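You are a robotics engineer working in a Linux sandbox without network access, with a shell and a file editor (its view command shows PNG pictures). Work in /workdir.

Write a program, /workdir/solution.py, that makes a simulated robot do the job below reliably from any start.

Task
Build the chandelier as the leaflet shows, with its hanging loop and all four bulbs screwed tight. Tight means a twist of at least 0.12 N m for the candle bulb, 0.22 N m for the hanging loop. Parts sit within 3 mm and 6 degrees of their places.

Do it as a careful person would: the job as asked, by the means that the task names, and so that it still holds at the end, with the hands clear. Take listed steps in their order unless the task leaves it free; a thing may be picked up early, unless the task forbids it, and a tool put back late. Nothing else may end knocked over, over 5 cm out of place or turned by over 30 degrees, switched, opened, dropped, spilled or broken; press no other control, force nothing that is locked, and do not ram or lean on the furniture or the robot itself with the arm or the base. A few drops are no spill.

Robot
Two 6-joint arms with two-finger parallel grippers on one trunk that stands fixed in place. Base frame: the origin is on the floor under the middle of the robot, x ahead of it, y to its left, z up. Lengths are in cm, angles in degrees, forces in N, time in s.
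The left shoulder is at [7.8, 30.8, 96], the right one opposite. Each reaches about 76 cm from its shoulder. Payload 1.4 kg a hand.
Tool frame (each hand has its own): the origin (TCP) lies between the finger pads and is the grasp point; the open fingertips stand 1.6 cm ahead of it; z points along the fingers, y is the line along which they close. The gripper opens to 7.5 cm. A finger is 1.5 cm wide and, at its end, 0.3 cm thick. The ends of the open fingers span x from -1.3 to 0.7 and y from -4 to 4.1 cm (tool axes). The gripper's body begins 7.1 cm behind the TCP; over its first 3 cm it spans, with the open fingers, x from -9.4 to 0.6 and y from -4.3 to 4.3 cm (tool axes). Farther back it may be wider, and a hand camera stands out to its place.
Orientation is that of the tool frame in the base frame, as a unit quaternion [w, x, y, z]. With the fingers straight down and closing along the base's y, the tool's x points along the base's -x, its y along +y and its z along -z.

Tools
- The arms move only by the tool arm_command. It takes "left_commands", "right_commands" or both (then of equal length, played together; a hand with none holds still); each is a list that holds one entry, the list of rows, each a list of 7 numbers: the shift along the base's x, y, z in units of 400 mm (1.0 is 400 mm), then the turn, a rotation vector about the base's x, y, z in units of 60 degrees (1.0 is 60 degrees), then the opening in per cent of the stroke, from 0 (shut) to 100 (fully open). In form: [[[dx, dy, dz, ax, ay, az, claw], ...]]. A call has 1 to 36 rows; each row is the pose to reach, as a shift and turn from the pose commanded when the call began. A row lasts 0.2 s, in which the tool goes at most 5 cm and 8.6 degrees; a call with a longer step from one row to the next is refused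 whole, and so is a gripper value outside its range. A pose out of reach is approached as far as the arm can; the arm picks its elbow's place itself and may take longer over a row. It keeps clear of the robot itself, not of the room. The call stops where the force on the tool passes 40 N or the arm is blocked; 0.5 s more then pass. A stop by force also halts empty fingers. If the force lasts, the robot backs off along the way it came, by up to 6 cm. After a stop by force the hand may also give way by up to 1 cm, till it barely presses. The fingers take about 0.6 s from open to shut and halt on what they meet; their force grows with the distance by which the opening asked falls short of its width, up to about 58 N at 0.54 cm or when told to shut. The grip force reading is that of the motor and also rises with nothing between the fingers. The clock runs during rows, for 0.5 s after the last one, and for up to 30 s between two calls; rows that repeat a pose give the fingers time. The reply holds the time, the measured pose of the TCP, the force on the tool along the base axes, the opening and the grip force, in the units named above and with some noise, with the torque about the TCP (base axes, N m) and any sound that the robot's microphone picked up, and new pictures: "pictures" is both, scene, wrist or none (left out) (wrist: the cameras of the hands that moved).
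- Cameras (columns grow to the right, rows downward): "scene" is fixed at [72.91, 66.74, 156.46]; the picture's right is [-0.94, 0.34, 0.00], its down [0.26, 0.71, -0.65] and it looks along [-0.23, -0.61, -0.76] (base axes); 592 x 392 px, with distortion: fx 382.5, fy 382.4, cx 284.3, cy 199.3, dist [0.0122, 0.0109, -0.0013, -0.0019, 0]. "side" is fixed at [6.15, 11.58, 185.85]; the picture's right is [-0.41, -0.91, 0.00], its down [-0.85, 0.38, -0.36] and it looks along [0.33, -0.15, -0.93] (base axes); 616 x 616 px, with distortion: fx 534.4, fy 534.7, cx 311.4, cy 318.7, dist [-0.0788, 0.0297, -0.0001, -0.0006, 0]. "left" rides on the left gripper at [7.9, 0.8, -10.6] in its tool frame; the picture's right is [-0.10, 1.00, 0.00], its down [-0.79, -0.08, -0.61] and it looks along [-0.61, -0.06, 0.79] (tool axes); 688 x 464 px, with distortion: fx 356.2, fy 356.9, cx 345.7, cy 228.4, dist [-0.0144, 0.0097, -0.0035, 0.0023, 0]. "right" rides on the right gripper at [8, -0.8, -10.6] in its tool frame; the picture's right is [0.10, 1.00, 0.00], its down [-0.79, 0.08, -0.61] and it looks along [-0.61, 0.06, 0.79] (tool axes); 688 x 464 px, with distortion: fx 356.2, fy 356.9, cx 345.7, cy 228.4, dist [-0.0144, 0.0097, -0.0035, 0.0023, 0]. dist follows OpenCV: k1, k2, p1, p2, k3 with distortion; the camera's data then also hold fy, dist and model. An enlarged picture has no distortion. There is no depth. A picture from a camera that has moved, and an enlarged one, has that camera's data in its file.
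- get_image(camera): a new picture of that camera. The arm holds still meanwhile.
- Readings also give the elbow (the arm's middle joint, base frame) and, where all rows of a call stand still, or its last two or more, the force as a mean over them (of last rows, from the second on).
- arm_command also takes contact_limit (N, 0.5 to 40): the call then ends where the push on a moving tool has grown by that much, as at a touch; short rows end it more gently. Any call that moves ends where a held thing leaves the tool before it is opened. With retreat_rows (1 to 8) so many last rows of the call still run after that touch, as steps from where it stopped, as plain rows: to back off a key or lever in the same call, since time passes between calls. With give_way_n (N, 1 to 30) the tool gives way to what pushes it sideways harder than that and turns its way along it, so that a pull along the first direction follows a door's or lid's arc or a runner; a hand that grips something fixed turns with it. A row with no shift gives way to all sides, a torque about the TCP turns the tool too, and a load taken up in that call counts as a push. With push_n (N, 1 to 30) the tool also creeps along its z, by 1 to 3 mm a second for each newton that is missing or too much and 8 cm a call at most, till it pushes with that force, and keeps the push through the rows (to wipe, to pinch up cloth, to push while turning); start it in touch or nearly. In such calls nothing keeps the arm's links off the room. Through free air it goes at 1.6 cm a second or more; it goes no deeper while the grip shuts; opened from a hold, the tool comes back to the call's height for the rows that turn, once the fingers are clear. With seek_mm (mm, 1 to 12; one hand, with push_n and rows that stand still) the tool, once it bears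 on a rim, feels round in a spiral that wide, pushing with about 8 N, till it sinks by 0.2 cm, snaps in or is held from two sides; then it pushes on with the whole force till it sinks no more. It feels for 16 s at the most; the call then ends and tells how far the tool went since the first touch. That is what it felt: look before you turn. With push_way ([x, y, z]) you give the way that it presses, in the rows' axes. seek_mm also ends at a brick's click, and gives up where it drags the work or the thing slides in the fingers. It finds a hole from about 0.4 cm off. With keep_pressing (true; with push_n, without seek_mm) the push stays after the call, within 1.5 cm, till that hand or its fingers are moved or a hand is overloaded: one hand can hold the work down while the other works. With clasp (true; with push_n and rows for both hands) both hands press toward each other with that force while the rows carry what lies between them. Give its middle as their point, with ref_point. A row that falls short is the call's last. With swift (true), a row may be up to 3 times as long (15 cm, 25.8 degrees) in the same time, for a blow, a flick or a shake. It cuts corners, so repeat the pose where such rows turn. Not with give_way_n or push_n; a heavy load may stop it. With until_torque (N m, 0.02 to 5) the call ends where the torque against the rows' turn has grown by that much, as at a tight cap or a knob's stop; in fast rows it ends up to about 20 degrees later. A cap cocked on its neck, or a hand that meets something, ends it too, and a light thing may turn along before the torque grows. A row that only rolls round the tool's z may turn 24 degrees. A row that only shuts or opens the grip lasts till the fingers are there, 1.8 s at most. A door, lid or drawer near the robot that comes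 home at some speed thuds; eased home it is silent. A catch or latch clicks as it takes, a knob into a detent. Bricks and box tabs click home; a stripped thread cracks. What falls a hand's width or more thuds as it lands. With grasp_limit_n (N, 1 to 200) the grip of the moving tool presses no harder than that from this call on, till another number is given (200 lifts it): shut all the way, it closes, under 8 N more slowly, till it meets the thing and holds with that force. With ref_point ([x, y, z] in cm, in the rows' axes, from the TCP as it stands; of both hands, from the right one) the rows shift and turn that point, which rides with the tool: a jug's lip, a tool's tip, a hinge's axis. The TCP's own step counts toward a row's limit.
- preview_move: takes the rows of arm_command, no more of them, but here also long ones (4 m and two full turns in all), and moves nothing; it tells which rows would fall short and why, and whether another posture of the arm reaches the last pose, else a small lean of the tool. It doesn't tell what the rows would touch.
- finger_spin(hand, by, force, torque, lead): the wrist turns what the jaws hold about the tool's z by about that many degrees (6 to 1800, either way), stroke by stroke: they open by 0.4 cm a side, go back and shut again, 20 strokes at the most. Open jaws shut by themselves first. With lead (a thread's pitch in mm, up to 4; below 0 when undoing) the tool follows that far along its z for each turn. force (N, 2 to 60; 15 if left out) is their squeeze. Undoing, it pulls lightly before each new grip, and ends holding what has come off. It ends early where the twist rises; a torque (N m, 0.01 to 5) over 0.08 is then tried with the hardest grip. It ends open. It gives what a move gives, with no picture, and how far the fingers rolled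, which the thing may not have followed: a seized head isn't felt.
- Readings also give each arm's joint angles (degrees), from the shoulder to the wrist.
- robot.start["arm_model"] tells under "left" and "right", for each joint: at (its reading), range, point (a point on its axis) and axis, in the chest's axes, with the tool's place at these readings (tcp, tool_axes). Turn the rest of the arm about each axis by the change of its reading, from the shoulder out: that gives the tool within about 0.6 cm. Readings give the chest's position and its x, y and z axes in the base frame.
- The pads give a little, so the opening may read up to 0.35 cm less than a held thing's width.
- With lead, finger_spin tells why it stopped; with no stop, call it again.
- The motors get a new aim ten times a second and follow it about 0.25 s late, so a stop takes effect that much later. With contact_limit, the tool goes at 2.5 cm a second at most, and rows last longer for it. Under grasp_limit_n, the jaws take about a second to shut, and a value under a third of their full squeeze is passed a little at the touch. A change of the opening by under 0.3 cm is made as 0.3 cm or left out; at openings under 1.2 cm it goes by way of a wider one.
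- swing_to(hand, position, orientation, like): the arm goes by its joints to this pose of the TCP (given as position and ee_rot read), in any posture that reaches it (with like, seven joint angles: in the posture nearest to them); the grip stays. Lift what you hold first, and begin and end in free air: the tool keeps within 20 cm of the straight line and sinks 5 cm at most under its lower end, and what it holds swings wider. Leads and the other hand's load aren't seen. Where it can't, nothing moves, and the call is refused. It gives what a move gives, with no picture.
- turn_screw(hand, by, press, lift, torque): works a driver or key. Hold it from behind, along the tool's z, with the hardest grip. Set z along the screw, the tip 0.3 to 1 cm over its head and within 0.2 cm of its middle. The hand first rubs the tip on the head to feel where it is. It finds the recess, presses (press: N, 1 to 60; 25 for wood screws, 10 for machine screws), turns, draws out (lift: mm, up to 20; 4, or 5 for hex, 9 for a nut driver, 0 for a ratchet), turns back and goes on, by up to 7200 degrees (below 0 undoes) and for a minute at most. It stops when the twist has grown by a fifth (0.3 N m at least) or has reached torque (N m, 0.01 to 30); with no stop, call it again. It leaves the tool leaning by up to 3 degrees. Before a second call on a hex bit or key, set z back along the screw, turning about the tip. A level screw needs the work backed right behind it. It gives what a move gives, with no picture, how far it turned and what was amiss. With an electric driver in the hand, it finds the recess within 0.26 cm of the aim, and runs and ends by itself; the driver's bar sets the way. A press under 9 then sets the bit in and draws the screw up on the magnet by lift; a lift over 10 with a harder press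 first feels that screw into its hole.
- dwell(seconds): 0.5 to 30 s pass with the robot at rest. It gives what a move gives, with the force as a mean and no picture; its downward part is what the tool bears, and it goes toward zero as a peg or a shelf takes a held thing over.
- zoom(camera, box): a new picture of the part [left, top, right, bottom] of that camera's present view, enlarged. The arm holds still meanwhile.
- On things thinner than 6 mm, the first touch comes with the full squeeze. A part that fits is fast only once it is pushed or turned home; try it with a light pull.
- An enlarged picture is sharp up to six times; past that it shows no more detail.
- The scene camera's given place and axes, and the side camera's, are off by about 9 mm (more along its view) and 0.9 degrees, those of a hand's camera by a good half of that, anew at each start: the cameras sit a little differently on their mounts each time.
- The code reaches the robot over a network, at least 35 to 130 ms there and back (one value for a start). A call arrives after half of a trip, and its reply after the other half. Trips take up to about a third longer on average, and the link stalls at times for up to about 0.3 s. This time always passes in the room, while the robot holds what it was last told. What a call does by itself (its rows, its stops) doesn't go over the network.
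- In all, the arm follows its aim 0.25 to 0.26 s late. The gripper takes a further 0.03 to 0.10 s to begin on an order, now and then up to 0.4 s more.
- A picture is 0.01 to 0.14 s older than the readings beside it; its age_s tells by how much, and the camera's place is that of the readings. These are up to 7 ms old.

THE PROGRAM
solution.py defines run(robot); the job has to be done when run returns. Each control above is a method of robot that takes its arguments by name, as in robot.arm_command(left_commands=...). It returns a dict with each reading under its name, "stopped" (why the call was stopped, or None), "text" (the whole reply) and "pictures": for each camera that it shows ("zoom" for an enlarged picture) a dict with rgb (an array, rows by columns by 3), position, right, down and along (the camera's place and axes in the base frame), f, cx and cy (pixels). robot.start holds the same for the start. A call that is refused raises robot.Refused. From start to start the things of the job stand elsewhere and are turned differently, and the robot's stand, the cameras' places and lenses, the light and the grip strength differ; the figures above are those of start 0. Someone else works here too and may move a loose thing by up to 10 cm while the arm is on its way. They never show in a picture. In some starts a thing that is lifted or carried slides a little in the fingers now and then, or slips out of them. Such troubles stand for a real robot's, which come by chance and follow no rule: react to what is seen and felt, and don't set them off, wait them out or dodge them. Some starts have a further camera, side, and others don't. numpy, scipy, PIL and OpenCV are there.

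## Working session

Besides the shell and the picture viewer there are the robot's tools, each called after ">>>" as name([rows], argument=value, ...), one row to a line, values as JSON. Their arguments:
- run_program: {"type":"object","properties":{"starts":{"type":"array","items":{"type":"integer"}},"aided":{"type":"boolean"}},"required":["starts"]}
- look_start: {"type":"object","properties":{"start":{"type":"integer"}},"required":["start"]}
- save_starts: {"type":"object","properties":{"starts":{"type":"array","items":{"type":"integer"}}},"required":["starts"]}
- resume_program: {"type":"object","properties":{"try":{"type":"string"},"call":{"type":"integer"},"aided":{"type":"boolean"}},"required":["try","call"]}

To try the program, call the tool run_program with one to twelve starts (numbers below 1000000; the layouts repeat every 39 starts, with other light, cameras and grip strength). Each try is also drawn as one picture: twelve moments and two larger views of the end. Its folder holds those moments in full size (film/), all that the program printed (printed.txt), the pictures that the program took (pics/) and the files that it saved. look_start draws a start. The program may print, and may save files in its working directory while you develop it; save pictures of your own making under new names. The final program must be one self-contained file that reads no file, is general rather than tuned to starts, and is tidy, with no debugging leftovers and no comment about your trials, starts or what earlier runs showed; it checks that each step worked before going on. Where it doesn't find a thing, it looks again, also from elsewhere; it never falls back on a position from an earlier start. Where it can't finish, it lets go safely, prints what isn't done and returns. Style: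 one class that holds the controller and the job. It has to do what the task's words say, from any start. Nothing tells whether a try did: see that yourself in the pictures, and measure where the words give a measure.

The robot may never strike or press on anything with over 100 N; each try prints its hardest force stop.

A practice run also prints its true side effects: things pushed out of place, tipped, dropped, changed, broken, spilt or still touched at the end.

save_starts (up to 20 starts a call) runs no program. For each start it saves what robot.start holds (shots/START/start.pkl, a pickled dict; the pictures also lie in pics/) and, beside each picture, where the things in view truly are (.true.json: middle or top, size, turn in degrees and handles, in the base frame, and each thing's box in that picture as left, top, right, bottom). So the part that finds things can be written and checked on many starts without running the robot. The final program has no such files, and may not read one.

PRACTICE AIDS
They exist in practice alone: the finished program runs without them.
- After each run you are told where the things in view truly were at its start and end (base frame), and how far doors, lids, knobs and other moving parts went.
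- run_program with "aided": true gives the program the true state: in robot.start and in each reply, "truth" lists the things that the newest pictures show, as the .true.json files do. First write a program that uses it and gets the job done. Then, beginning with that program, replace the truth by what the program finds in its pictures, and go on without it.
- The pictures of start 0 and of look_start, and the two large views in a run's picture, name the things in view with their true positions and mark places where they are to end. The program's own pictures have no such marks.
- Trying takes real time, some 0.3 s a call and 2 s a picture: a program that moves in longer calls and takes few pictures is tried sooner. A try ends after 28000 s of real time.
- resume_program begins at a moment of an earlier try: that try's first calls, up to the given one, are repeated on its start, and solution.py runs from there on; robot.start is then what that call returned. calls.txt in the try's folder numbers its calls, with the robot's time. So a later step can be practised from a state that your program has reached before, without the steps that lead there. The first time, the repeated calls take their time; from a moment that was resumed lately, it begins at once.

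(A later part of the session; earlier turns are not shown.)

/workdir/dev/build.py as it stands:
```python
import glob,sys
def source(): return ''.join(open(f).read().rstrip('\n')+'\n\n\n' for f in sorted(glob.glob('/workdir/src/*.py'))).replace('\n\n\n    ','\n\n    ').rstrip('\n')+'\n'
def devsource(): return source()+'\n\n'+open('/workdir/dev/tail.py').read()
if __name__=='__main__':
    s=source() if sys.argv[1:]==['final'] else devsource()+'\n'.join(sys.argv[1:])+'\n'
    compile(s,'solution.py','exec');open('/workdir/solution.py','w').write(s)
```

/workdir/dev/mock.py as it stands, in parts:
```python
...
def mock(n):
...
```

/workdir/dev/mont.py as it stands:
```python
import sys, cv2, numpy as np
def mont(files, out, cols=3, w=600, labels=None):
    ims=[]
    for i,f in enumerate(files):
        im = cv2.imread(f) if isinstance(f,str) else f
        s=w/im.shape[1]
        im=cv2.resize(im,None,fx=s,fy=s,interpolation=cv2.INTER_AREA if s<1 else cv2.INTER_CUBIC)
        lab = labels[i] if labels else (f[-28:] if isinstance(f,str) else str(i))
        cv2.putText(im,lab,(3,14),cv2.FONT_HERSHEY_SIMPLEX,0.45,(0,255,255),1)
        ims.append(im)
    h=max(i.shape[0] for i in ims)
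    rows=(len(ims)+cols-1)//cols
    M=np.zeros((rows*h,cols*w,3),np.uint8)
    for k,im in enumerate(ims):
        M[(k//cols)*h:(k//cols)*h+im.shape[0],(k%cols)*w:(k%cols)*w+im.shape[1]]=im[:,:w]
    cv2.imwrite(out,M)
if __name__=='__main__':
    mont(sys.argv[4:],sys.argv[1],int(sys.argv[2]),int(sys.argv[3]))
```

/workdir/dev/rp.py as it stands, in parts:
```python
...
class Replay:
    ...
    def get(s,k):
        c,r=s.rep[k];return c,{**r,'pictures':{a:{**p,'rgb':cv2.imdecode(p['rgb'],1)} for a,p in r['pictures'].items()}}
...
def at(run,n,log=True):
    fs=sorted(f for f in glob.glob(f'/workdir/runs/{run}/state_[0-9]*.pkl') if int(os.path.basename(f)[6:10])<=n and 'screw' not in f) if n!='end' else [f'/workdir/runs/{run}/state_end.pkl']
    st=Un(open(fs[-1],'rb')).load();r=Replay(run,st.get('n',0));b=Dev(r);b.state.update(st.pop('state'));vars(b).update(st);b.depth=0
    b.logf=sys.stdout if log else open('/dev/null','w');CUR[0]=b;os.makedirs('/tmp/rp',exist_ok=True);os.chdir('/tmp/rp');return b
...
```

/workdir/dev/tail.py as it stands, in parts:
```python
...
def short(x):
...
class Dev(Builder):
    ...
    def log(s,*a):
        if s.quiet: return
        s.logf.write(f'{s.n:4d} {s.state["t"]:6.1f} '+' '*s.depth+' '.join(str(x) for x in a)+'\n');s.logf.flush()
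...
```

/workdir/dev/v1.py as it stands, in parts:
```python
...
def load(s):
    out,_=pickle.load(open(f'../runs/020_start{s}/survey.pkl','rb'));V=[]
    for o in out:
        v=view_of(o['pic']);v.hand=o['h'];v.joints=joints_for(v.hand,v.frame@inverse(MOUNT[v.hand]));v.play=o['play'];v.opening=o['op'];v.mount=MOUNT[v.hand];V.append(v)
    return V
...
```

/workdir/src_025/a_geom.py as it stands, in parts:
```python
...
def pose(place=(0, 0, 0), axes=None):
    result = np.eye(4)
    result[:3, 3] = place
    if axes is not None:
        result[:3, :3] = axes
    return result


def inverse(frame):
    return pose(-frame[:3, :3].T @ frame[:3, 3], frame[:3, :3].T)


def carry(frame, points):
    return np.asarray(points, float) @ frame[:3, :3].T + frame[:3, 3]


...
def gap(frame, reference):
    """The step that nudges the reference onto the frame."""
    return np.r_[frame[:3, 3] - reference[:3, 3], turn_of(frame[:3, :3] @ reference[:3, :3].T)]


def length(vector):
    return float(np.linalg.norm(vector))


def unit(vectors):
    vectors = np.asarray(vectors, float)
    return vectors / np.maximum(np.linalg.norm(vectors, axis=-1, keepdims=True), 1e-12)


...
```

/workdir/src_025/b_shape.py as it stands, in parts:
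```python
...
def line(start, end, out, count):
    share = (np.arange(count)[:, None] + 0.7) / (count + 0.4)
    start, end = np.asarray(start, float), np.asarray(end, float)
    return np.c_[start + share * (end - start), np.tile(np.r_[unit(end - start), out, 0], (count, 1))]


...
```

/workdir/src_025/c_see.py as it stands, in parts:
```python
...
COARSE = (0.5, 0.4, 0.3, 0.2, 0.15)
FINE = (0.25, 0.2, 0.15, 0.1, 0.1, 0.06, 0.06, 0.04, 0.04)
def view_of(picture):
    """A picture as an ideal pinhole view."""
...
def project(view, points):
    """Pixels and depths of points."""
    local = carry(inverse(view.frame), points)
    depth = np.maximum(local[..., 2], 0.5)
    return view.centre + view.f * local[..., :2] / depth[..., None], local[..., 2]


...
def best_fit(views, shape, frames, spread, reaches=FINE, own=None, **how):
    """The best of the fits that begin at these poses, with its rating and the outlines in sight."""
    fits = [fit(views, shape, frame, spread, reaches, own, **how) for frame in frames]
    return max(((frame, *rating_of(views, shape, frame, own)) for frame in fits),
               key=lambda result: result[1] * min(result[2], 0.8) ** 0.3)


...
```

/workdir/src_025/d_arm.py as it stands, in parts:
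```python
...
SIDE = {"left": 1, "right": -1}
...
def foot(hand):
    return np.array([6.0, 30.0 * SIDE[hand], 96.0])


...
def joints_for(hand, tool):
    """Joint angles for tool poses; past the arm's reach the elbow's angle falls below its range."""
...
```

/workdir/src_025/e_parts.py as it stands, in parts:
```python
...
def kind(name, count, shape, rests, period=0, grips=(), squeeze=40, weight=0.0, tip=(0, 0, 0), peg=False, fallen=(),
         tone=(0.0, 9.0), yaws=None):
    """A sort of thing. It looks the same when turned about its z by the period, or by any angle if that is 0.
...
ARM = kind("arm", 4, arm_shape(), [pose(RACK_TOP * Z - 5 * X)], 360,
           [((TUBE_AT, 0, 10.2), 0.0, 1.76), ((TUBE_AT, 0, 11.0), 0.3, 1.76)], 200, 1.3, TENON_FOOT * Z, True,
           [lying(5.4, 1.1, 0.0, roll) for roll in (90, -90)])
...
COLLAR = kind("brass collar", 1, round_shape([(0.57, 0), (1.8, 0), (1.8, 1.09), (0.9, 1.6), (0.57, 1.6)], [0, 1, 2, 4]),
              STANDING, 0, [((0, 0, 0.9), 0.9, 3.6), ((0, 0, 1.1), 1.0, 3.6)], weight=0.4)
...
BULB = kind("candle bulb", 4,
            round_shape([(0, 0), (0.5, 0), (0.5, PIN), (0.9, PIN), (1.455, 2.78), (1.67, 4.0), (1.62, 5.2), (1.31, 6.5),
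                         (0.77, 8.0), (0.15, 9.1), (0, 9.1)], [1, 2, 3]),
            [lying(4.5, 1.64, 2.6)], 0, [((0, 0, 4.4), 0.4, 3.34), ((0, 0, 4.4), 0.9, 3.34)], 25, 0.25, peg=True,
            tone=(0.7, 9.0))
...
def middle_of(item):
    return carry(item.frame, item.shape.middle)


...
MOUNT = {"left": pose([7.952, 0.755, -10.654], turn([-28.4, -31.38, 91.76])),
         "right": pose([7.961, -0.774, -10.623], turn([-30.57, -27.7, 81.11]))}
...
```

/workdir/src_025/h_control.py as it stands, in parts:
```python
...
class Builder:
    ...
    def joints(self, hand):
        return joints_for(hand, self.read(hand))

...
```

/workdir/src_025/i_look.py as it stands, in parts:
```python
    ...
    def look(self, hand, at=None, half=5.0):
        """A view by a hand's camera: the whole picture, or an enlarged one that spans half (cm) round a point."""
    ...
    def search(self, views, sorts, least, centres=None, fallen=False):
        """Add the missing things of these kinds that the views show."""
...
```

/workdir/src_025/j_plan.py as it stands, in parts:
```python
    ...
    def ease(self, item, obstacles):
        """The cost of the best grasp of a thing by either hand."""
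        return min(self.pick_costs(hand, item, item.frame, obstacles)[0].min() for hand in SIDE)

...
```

View /tmp/m.png

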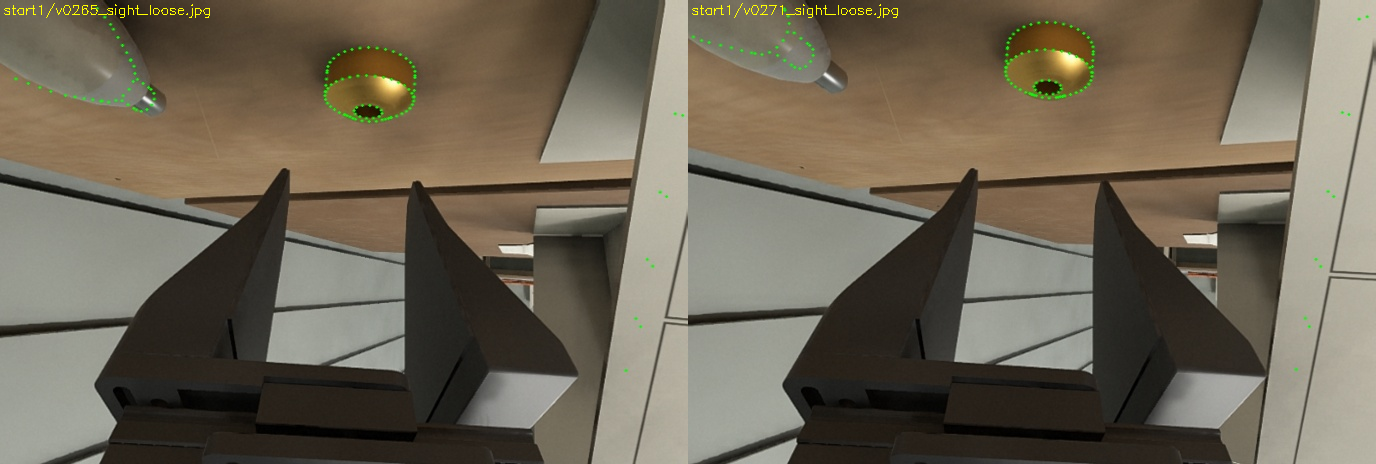

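```bash
cd /workdir/dev; python - <<'E'
from rp import *
b=at('025_start1',263,False)
print(b.arms['right'].errors)
for n in range(264,272):
    c,r=b.robot.get(n);p=r['pictures'].get('right')
    print(n,c,r['t'],r['right_position'],r['right_joint angles'],r['right_force'],*( [p.get('age_s'),p['position'],joints_for('right',view_of(p).frame@inverse(MOUNT['right']))] if p else []))
    b.state.update(r);print('    ',b.joints('right'))
E
```

```text
[-0.04 -0.2  -0.51  5.51  0.12  2.25  1.08 -0.08 -0.81  0.03 -0.5   0.06  0.06  0.34  0.15 -0.7   0.05  0.19  0.5  -0.29  0.06]
264 arm_command 519.7 [72.17, -37.59, 81.8] [-3.1, 71.7, 0.0, 39.6, 21.6, 108.5, 17.5] [-8.3, 0.2, 2.0]
     [ -3.08  71.62  39.88  21.36 108.49  17.39]Traceback (most recent call last):
  File "<stdin>", line 6, in <module>
KeyError: 't'
```

```bash
cd /workdir/dev; python - <<'E'
from rp import *
b=at('025_start1',263,False)
for n in range(264,272):
    c,r=b.robot.get(n);p=r['pictures'].get('right')
    print(n,c,r.get('t'),r.get('right_position'),r.get('right_joint angles'),r['text'][:100] if p else '',*( [p.get('age_s'),p['position'],joints_for('right',view_of(p).frame@inverse(MOUNT['right']))] if p else []))
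for s in (0,1,2,3,5,8,9,13):
    b=at(f'025_start{s}',45,False)
    for h in SIDE: print(s,h[0],b.arms[h].errors)
E
```

```text
264 arm_command 519.7 [72.17, -37.59, 81.8] [-3.1, 71.7, 0.0, 39.6, 21.6, 108.5, 17.5] 
265 get_image None None None taken 0.022 [ 60.19 -31.98  82.58] [ -3.04  72.12  38.84  22.03 108.59  17.41]
266 arm_command 521.1 [73.12, -37.44, 79.28] [-2.8, 77.3, 0.0, 34.7, 20.0, 108.8, 17.5] 
267 arm_command 522.5 [72.79, -37.34, 77.3] [-2.8, 78.8, 0.0, 35.6, 18.6, 108.7, 17.6] 
268 arm_command 523.5 [73.08, -37.24, 78.67] [-2.7, 78.2, 0.0, 34.0, 20.2, 108.7, 17.4] 
269 arm_command 524.8 [72.91, -37.21, 81.53] [-2.7, 75.5, 0.0, 32.7, 24.5, 108.7, 17.4] 
270 arm_command 525.8 [73.16, -37.61, 83.13] [-3.0, 75.1, 0.0, 30.4, 26.4, 108.6, 17.6] 
271 get_image None None None taken 0.036 [ 61.18 -31.96  83.68] [ -2.98  75.78  29.06  27.18 108.7   17.59]
0 l [-0.24 -0.12 -0.18  2.57 -0.17  2.77  1.    0.05 -0.47 -0.18 -0.68  0.04  0.11  0.45  0.15 -0.74 -0.11 -0.03 -0.63 -0.27 -0.06]
0 r [ 0.17  0.38 -0.91 -1.95  0.22 -1.68 -1.   -0.05 -0.29 -0.16 -0.98  0.05  0.13  0.39  0.14 -0.02 -0.62  0.41  0.07 -0.24  0.04]
1 l [ 0.4  -0.44 -0.2  -0.76  1.53  1.45 -1.08  0.08 -0.27 -0.07 -0.33  0.05  0.09  0.39  0.15 -0.04  0.31 -0.39  0.15 -0.12 -0.08]
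1 r [-0.04 -0.2  -0.51  5.51  0.12  2.25  1.08 -0.08 -0.81  0.03 -0.5   0.06  0.06  0.34  0.15 -0.7   0.05  0.19  0.5  -0.29  0.06]
2 l [ 0.32 -0.09 -0.32 -2.42  1.06  2.7  -0.54  0.22 -0.3  -0.07 -0.92  0.05  0.14  0.33  0.15 -0.35  0.17  0.36  0.18 -0.49 -0.09]
2 r [ 0.1   0.09 -0.42  0.44 -0.06  3.57  0.54 -0.22 -0.32 -0.05 -0.71  0.05  0.12  0.51  0.13  0.23 -0.29 -0.86  0.15 -0.03  0.13]
3 l [-0.49  0.34 -0.4   0.53 -1.85 -6.03  0.12  0.06 -0.29  0.16 -0.93  0.05  0.12  0.47  0.14  0.73  0.15 -0.55  0.11 -0.04  0.14]
3 r [-0.44 -0.38  0.05 -0.15 -1.23  1.05 -0.12 -0.06 -0.19 -0.02 -0.47  0.06  0.13  0.43  0.14  0.42  0.11 -0.02 -0.1   0.53  0.01]
5 l [-0.01 -0.04 -0.54 -2.74  0.25  1.49 -0.26 -0.04 -0.36  0.03 -0.95  0.06  0.11  0.35  0.15  0.36  0.63 -0.22 -0.05 -0.18 -0.12]
5 r [-0.11  0.16 -0.59 -1.54  0.08 -1.    0.26  0.04 -0.16 -0.02 -0.84  0.05  0.14  0.37  0.14 -0.31  0.11 -0.45 -0.55  0.04 -0.04]
8 l [-0.03 -0.44  0.05  0.01 -0.01 -2.99 -0.28  0.05 -0.16  0.13 -0.36  0.05  0.11  0.39  0.14 -0.12 -0.28 -0.4   0.35 -0.02  0.11]
8 r [-0.14  0.47 -0.45  1.3  -0.84  1.4   0.28 -0.05 -0.15 -0.31 -1.13  0.04  0.22  0.54  0.13  0.6  -0.01 -1.43 -0.51  0.03  0.03]
9 l [-0.09  0.15 -0.38  2.96 -1.38  0.44  1.22  0.06 -0.47  0.46 -0.79  0.04  0.11  0.47  0.14  0.26 -0.15 -0.31  0.27  0.42  0.01]
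9 r [ 0.4  -0.09 -0.13 -2.29  2.43  1.39 -1.22 -0.06 -0.06  0.22 -0.74  0.06  0.14  0.42  0.14 -0.65 -0.13  0.18 -0.1  -0.45  0.06]
13 l [-0.29 -0.35  0.02 -0.46 -0.52 -0.79 -0.09  0.02 -0.21  0.12 -0.5   0.05  0.13  0.38  0.14 -0.27  0.39 -0.06 -0.05 -0.   -0.03]
13 r [-0.33  0.3   0.07 -0.26 -1.56 -2.5   0.09 -0.02 -0.08 -0.11 -1.04  0.04  0.14  0.42  0.15  0.24 -0.03 -0.7   0.18  0.09 -0.06]
```

```bash
cd /workdir/dev; python - <<'E'
from rp import *
b=at('025_start1',263,False);arm=b.arms['right']
V=[]
for n in (265,271):
    b.robot.n=n-1;b.state.update(b.robot.get(n-1)[1]);V.append(b.look('right'))
print('model motion',gap(V[1].frame,V[0].frame),V[0].frame[:3,3])
g=[cv2.cvtColor(v.rgb,cv2.COLOR_RGB2GRAY) for v in V]
g=[cv2.createCLAHE(3,(6,6)).apply(x) for x in g]
p=cv2.goodFeaturesToTrack(g[0],300,0.01,10)
q,st,e=cv2.calcOpticalFlowPyrLK(g[0],g[1],p,None,winSize=(25,25),maxLevel=3)
p2,st2,e=cv2.calcOpticalFlowPyrLK(g[1],g[0],q,None,winSize=(25,25),maxLevel=3)
ok=(np.linalg.norm(p2-p,axis=2)[:,0]<0.7)&(np.linalg.norm(q-p,axis=2)[:,0]>2)
p,q=p[ok,0],q[ok,0]
im=V[0].rgb[:,:,::-1].copy()
for a,c in zip(p,q):
    ray=V[0].frame[:3,:3]@np.r_[(a-V[0].centre)/V[0].f,1];o=V[0].frame[:3,3];t=(74-o[2])/ray[2] if ray[2]<-0.15 else 200
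    m=project(V[1],o+t*ray)[0]
    cv2.line(im,tuple(a.astype(int)),tuple(m.astype(int)),(0,0,255),1,cv2.LINE_AA);cv2.line(im,tuple(a.astype(int)),tuple(c.astype(int)),(0,255,0),1,cv2.LINE_AA)
cv2.imwrite('/tmp/m.png',cv2.resize(np.hstack([im,V[1].rgb[:,:,::-1]]),None,fx=1.2,fy=1.2))
E
```

```text
model motion [ 0.97  0.02  1.07 -0.03 -1.01 -0.16] [ 60.3  -31.69  82.1 ]
```

View /tmp/m.png

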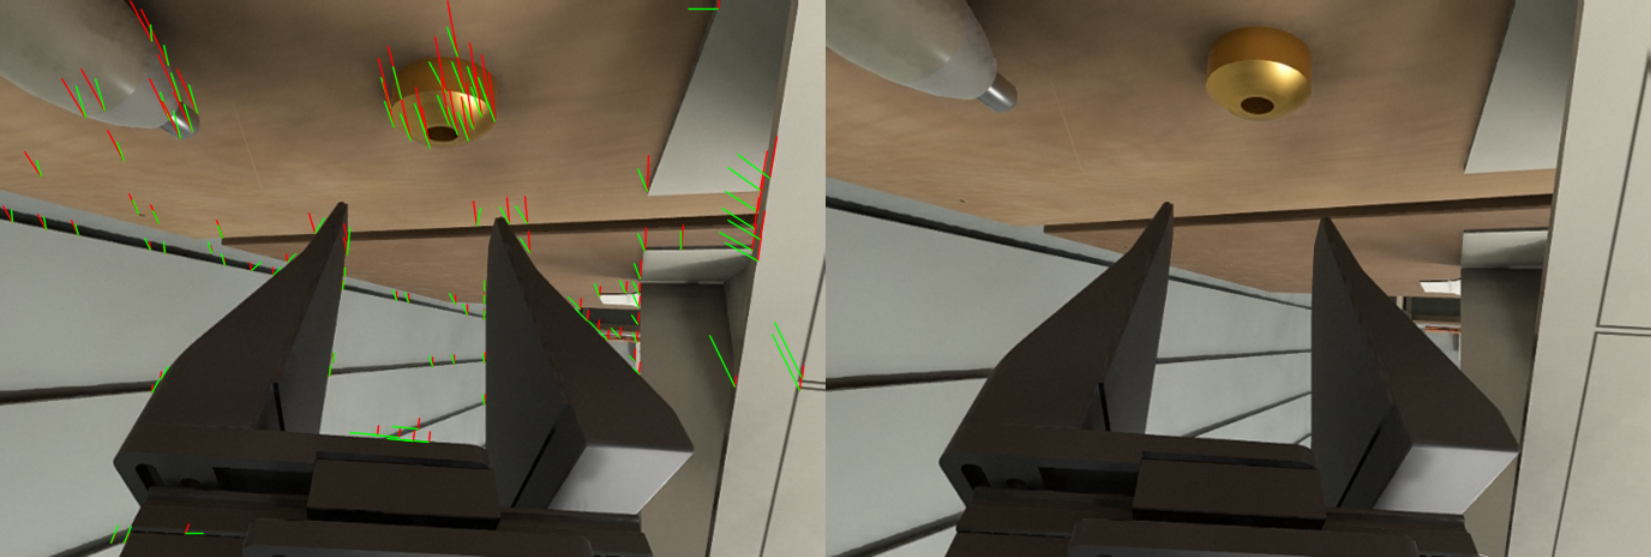

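```bash
cd /workdir/dev; python - <<'E'
from rp import *
b=at('025_start1',263,False);arm=b.arms['right']
col=[t for t in b.things if t.kind is COLLAR][0];bulb=min((t for t in b.things if t.kind is BULB),key=lambda t:length(middle_of(t)-middle_of(col)))
print(short(col),short(bulb))
for n in (265,271):
    b.robot.n=n-1;b.state.update(b.robot.get(n-1)[1]);v=b.look('right')
    for t in (col,bulb):
        f,r,s=best_fit([v],t.shape,[pose(d)@t.frame for d in ([0,0,0],[1,0,0],[1,0,-.5],[0,0,-.5],[0,0,.5])],(1,1,1,.3,.3,3),COARSE+FINE,t,play=1.0)
        print(n,t.kind.name,carry(f,t.shape.middle),round(r,2),round(s,2),length(carry(f,t.shape.middle)-v.frame[:3,3]))
for n in (264,270): print(b.robot.get(n)[1]['chest position'])
print(json.dumps([t for t in json.load(open(glob.glob('/workdir/shots/1/pics/*scene*.true.json')[0])) if 'collar' in t['name'] or 'leaf' in t['name']])[:500])
E
```

```text
collar@[ 72.2  -37.75  74.8 ] bulb@[ 63.98 -44.54  75.64]
265 brass collar [ 72.9  -37.47  74.62] 0.7 1.0 15.747978058126375
265 candle bulb [ 64.63 -44.15  75.58] 0.65 0.51 14.711120475592704
271 brass collar [ 73.79 -37.86  74.92] 0.72 1.0 16.217895385471916
271 candle bulb [ 65.58 -44.63  75.8 ] 0.68 0.49 15.519372750880633
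[-0.0, -0.0, 96.0]
[-0.0, -0.0, 96.0]Traceback (most recent call last):
  File "<stdin>", line 11, in <module>
TypeError: string indices must be integers, not 'str'
```

```bash
cd /workdir/dev; cat > truth.py <<'E'
import json,glob,numpy as np
def truth(n):
    seen={}
    for f in glob.glob(f'/workdir/shots/{n}/pics/*.true.json'):
        j=json.load(open(f))
        for t in (j if isinstance(j,list) else j.get('things',j)):
            c=t.get('centre')
            if c: seen[(t['name'],*c)]=t
    return list(seen.values())
E
python - <<'E'
from rp import *
from truth import truth
import re
R=pickle.load(open('/tmp/R2.pkl','rb'));out=[]
for s in (0,1,2,3,5,8,9,13):
    T=truth(s)
    for l in open(f'/workdir/runs/025_start{s}/log.txt'):
        m=re.search(r'^ *(\d+).*sight_loose True (\w+)@\[(.*)\]',l)
        if m:
            p=np.array(m[3].split(),float);t=min((t for t in T if m[2] in t['name']),key=lambda t:length(p-t['centre']),default=None)
            if t and length(p-t['centre'])<2 and m[2]!='hub':
                r=[r for r in R if r['s']==s and r['n']<=int(m[1])][-1];o=unit((p-foot(r['hand']))*(1,1,0));e=p-t['centre']
                out.append((r['q'][2],s,m[1],m[2],r['hand'][0],r['q'].round(0),np.array([e@o,e@np.cross(Z,o),e[2]])))
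for o in sorted(out,key=lambda o:o[0])[:28]: print(*o[1:])
E
```

```text
1 271 collar r [ -3.  75.  31.  26. 109.  18.] [ 0.94 -0.11  0.02]
1 166 arm r [ 53.  64.  31.  70.  69. 113.] [0.13 0.9  0.03]
1 265 collar r [ -3.  72.  40.  21. 108.  17.] [-0.22 -0.1  -0.12]
8 118 arm r [ 51.  61.  40.  64.  62. 113.] [0.08 0.57 0.01]
3 265 collar l [23. 66. 42. 48. 88. -1.] [-0.17  0.1  -0.06]
5 204 collar r [ 19.  65.  44.  55.  75. -37.] [ 0.85 -0.36 -0.06]
1 218 cover r [-30.  63.  48.  71. 103. -61.] [-0.29 -0.59  0.01]
0 240 collar r [ 8. 62. 51. 47. 93.  9.] [ 0.06 -0.04 -0.04]
3 244 column l [ 30.  56.  52.  61.  72. -52.] [-0.11 -0.03 -0.06]
9 98 sleeve l [49. 56. 57. 63. 91.  3.] [ 0.21 -0.32 -0.02]
8 186 arm r [ 47.  54.  65.  36.  42. 116.] [-0.14  0.88  0.03]
1 190 cover r [-29.  54.  66.  59. 104. -76.] [-0.6  -0.67 -0.04]
9 44 cup r [50. 52. 68. 55. 90. 19.] [-0.18  0.07  0.11]
0 100 arm l [ 6. 39. 71. 61. 91.  4.] [-0.07 -0.15 -0.06]
2 58 cup l [ 38.  49.  74.  59.  88. -39.] [0.4  0.23 0.17]
3 83 arm l [-7. 36. 75. 68. 92. -2.] [ 0.04  0.19 -0.05]
0 45 cup l [ 41.  48.  76.  53.  89. -82.] [ 0.03 -0.24  0.06]
5 179 column r [ 20.  40.  81.  51. 110.  64.] [ 0.98 -0.45 -0.06]
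8 97 arm l [ 20.  34.  81.  57. 126.  81.] [-0.49  0.24 -0.05]
9 272 collar r [15. 49. 82. 51. 65. 89.] [-0.36 -0.23 -0.01]
3 131 arm l [ -5.  31.  86.  70.  94. -15.] [-0.13  0.2  -0.02]
1 45 cup l [ 52.  41.  90.  50.  88. -54.] [-0.43 -0.41  0.16]
8 77 arm l [14. 26. 91. 63. 90. 17.] [-0.46  0.15 -0.02]
13 44 sleeve r [ 43.  37.  92.  51.  91. -59.] [0.14 0.13 0.01]
5 72 arm l [ 7. 25. 92. 51. 91.  5.] [ 1.07  0.19 -0.05]
2 44 sleeve r [ 42.  36.  94.  50.  89. -66.] [ 0.33 -0.05 -0.01]
1 214 cover r [-46.  36.  95.  25.  60. -59.] [-0.38 -0.5   0.08]
8 57 arm l [14. 23. 95. 47. 94. 17.] [-0.47  0.2  -0.03]
```

```bash
cd /workdir/dev; python - <<'E'
from rp import *
b=at('025_start1',263,False);arm=b.arms['right']
V=[]
for n in (265,271):
    b.robot.n=n-1;b.state.update(b.robot.get(n-1)[1]);V.append(b.look('right'))
for v in V:
    Rr=V[0].frame[:3,:3].T@v.frame[:3,:3];K=np.array([[v.f,0,v.centre[0]],[0,v.f,v.centre[1]],[0,0,1]])
    v.w=cv2.warpPerspective(v.rgb,K@Rr@np.linalg.inv(K),(688,464))
g=[cv2.cvtColor(v.w,cv2.COLOR_RGB2GRAY) for v in V]
cv2.imwrite('/tmp/m.png',cv2.resize(np.dstack([g[0],g[1],g[0]]),None,fx=1.6,fy=1.6))
E
```

```text
(no output)
```

View /tmp/m.png

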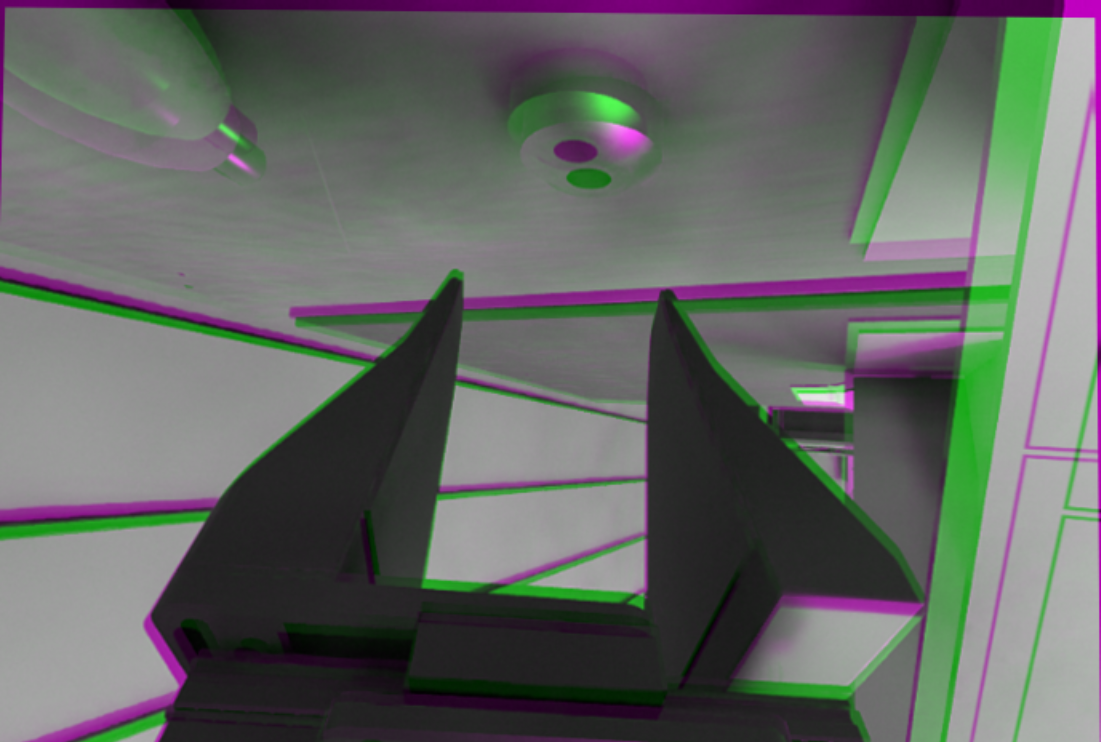

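```bash
cd /workdir/dev; ls /tmp/map*.pkl | tr '\n' ' '; cat > ease.py <<'E'
import mock,glob,re
from mock import *
for n in sorted(int(re.findall(r'\d+',f)[0]) for f in glob.glob('/tmp/map*.pkl')):
    b=mock(n);out=[]
    for t in b.things:
        if t.kind.grips and t.kind is not ARM:
            e=b.ease(t,[o for o in b.things if o is not t and not o.kind.grips]);d=min(length((middle_of(t)-foot(h))[:2]) for h in SIDE)
            if e>3 or d>62: out.append(f'{t.kind.name.split()[-1]}({middle_of(t)[0]:.0f},{middle_of(t)[1]:.0f}) d{d:.0f} c{e:.1f}')
    print(n,len(b.things),*out,sep='  ')
E
python ease.py
```

```text
/tmp/map1.pkl /tmp/map13.pkl /tmp/map17.pkl /tmp/map2.pkl /tmp/map3.pkl /tmp/map7.pkl /tmp/map8.pkl /tmp/map9.pkl 1  24  bulb(38,-25) d32 c5.5  collar(72,-38) d67 c2.7  bulb(34,-42) d30 c11.5
2  24  bulb(30,7) d33 c4.1  bulb(48,-12) d46 c3.1  bulb(25,-8) d29 c4.5  loop(38,-48) d36 c4.4  bulb(56,-47) d53 c4.5
3  24  bulb(40,0) d46 c3.7  bulb(62,-4) d62 c3.0
7  23  bulb(22,9) d26 c5.3  loop(49,-32) d44 c4.5
8  24  cup(65,11) d62 c1.7  bulb(64,-25) d58 c4.5  loop(57,-35) d51 c4.6
9  24
13  24  bulb(21,-11) d24 c5.0  loop(38,-41) d34 c4.2  sleeve(68,-46) d64 c1.1  bulb(31,-56) d36 c3.6
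17  24  bulb(57,-11) d54 c4.5  cup(69,19) d64 c2.1  loop(46,2) d49 c3.1  bulb(49,-23) d43 c4.5  cover(67,-41) d62 c0.9
```

```bash
cd /workdir; grep -h -B4 'seat of the hub cover is not' runs/025_start*/log.txt | grep -e 'fit ' | cut -c1-120; grep -h 'fit sight_base' runs/025_start*/log.txt | awk '{print $5,$7}' | sort -n | awk '$1<0.45' | tr '\n' ';'; python dev/mont.py /tmp/m.png 1 1376 runs/025_start1/v0206_aim_at.jpg runs/025_start2/v0334_aim_at.jpg runs/025_start9/v0216_aim_at.jpg
```

```text
 206  416.3      fit sight_held 0.88 share 1.75 [ 0.53  0.04  0.53 -0.08 -2.02  0.11]
 206  416.3     fit sight_base 0.15 share 0.36 [-0.01  0.06 -0.03 -0.03 -0.12 -0.07]
 334  676.4      fit sight_held 0.84 share 1.66 [ 0.05  0.01 -0.12 -0.09  0.37  0.13]
 334  676.4     fit sight_base 0.20 share 0.39 [-0.01 -0.01 -0.   -0.    0.1   0.33]
 216  434.0      fit sight_held 0.86 share 1.65 [ 0.04  0.07 -0.18  0.15  0.22 -0.21]
 216  434.0     fit sight_base 0.30 share 0.39 [-0.05 -0.05  0.07 -0.11 -0.17  0.26]
-0.03 0.67;0.00 0.20;0.03 0.14;0.03 0.38;0.03 0.75;0.04 0.31;0.04 0.51;0.06 0.92;0.09 0.17;0.11 0.17;0.12 0.13;0.14 0.51;0.15 0.36;0.20 0.39;0.20 0.92;0.22 0.80;0.24 0.85;0.30 0.39;0.30 0.81;0.35 0.40;0.39 0.71;0.42 0.68;0.43 0.62;0.44 0.44;0.44 0.88;
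```

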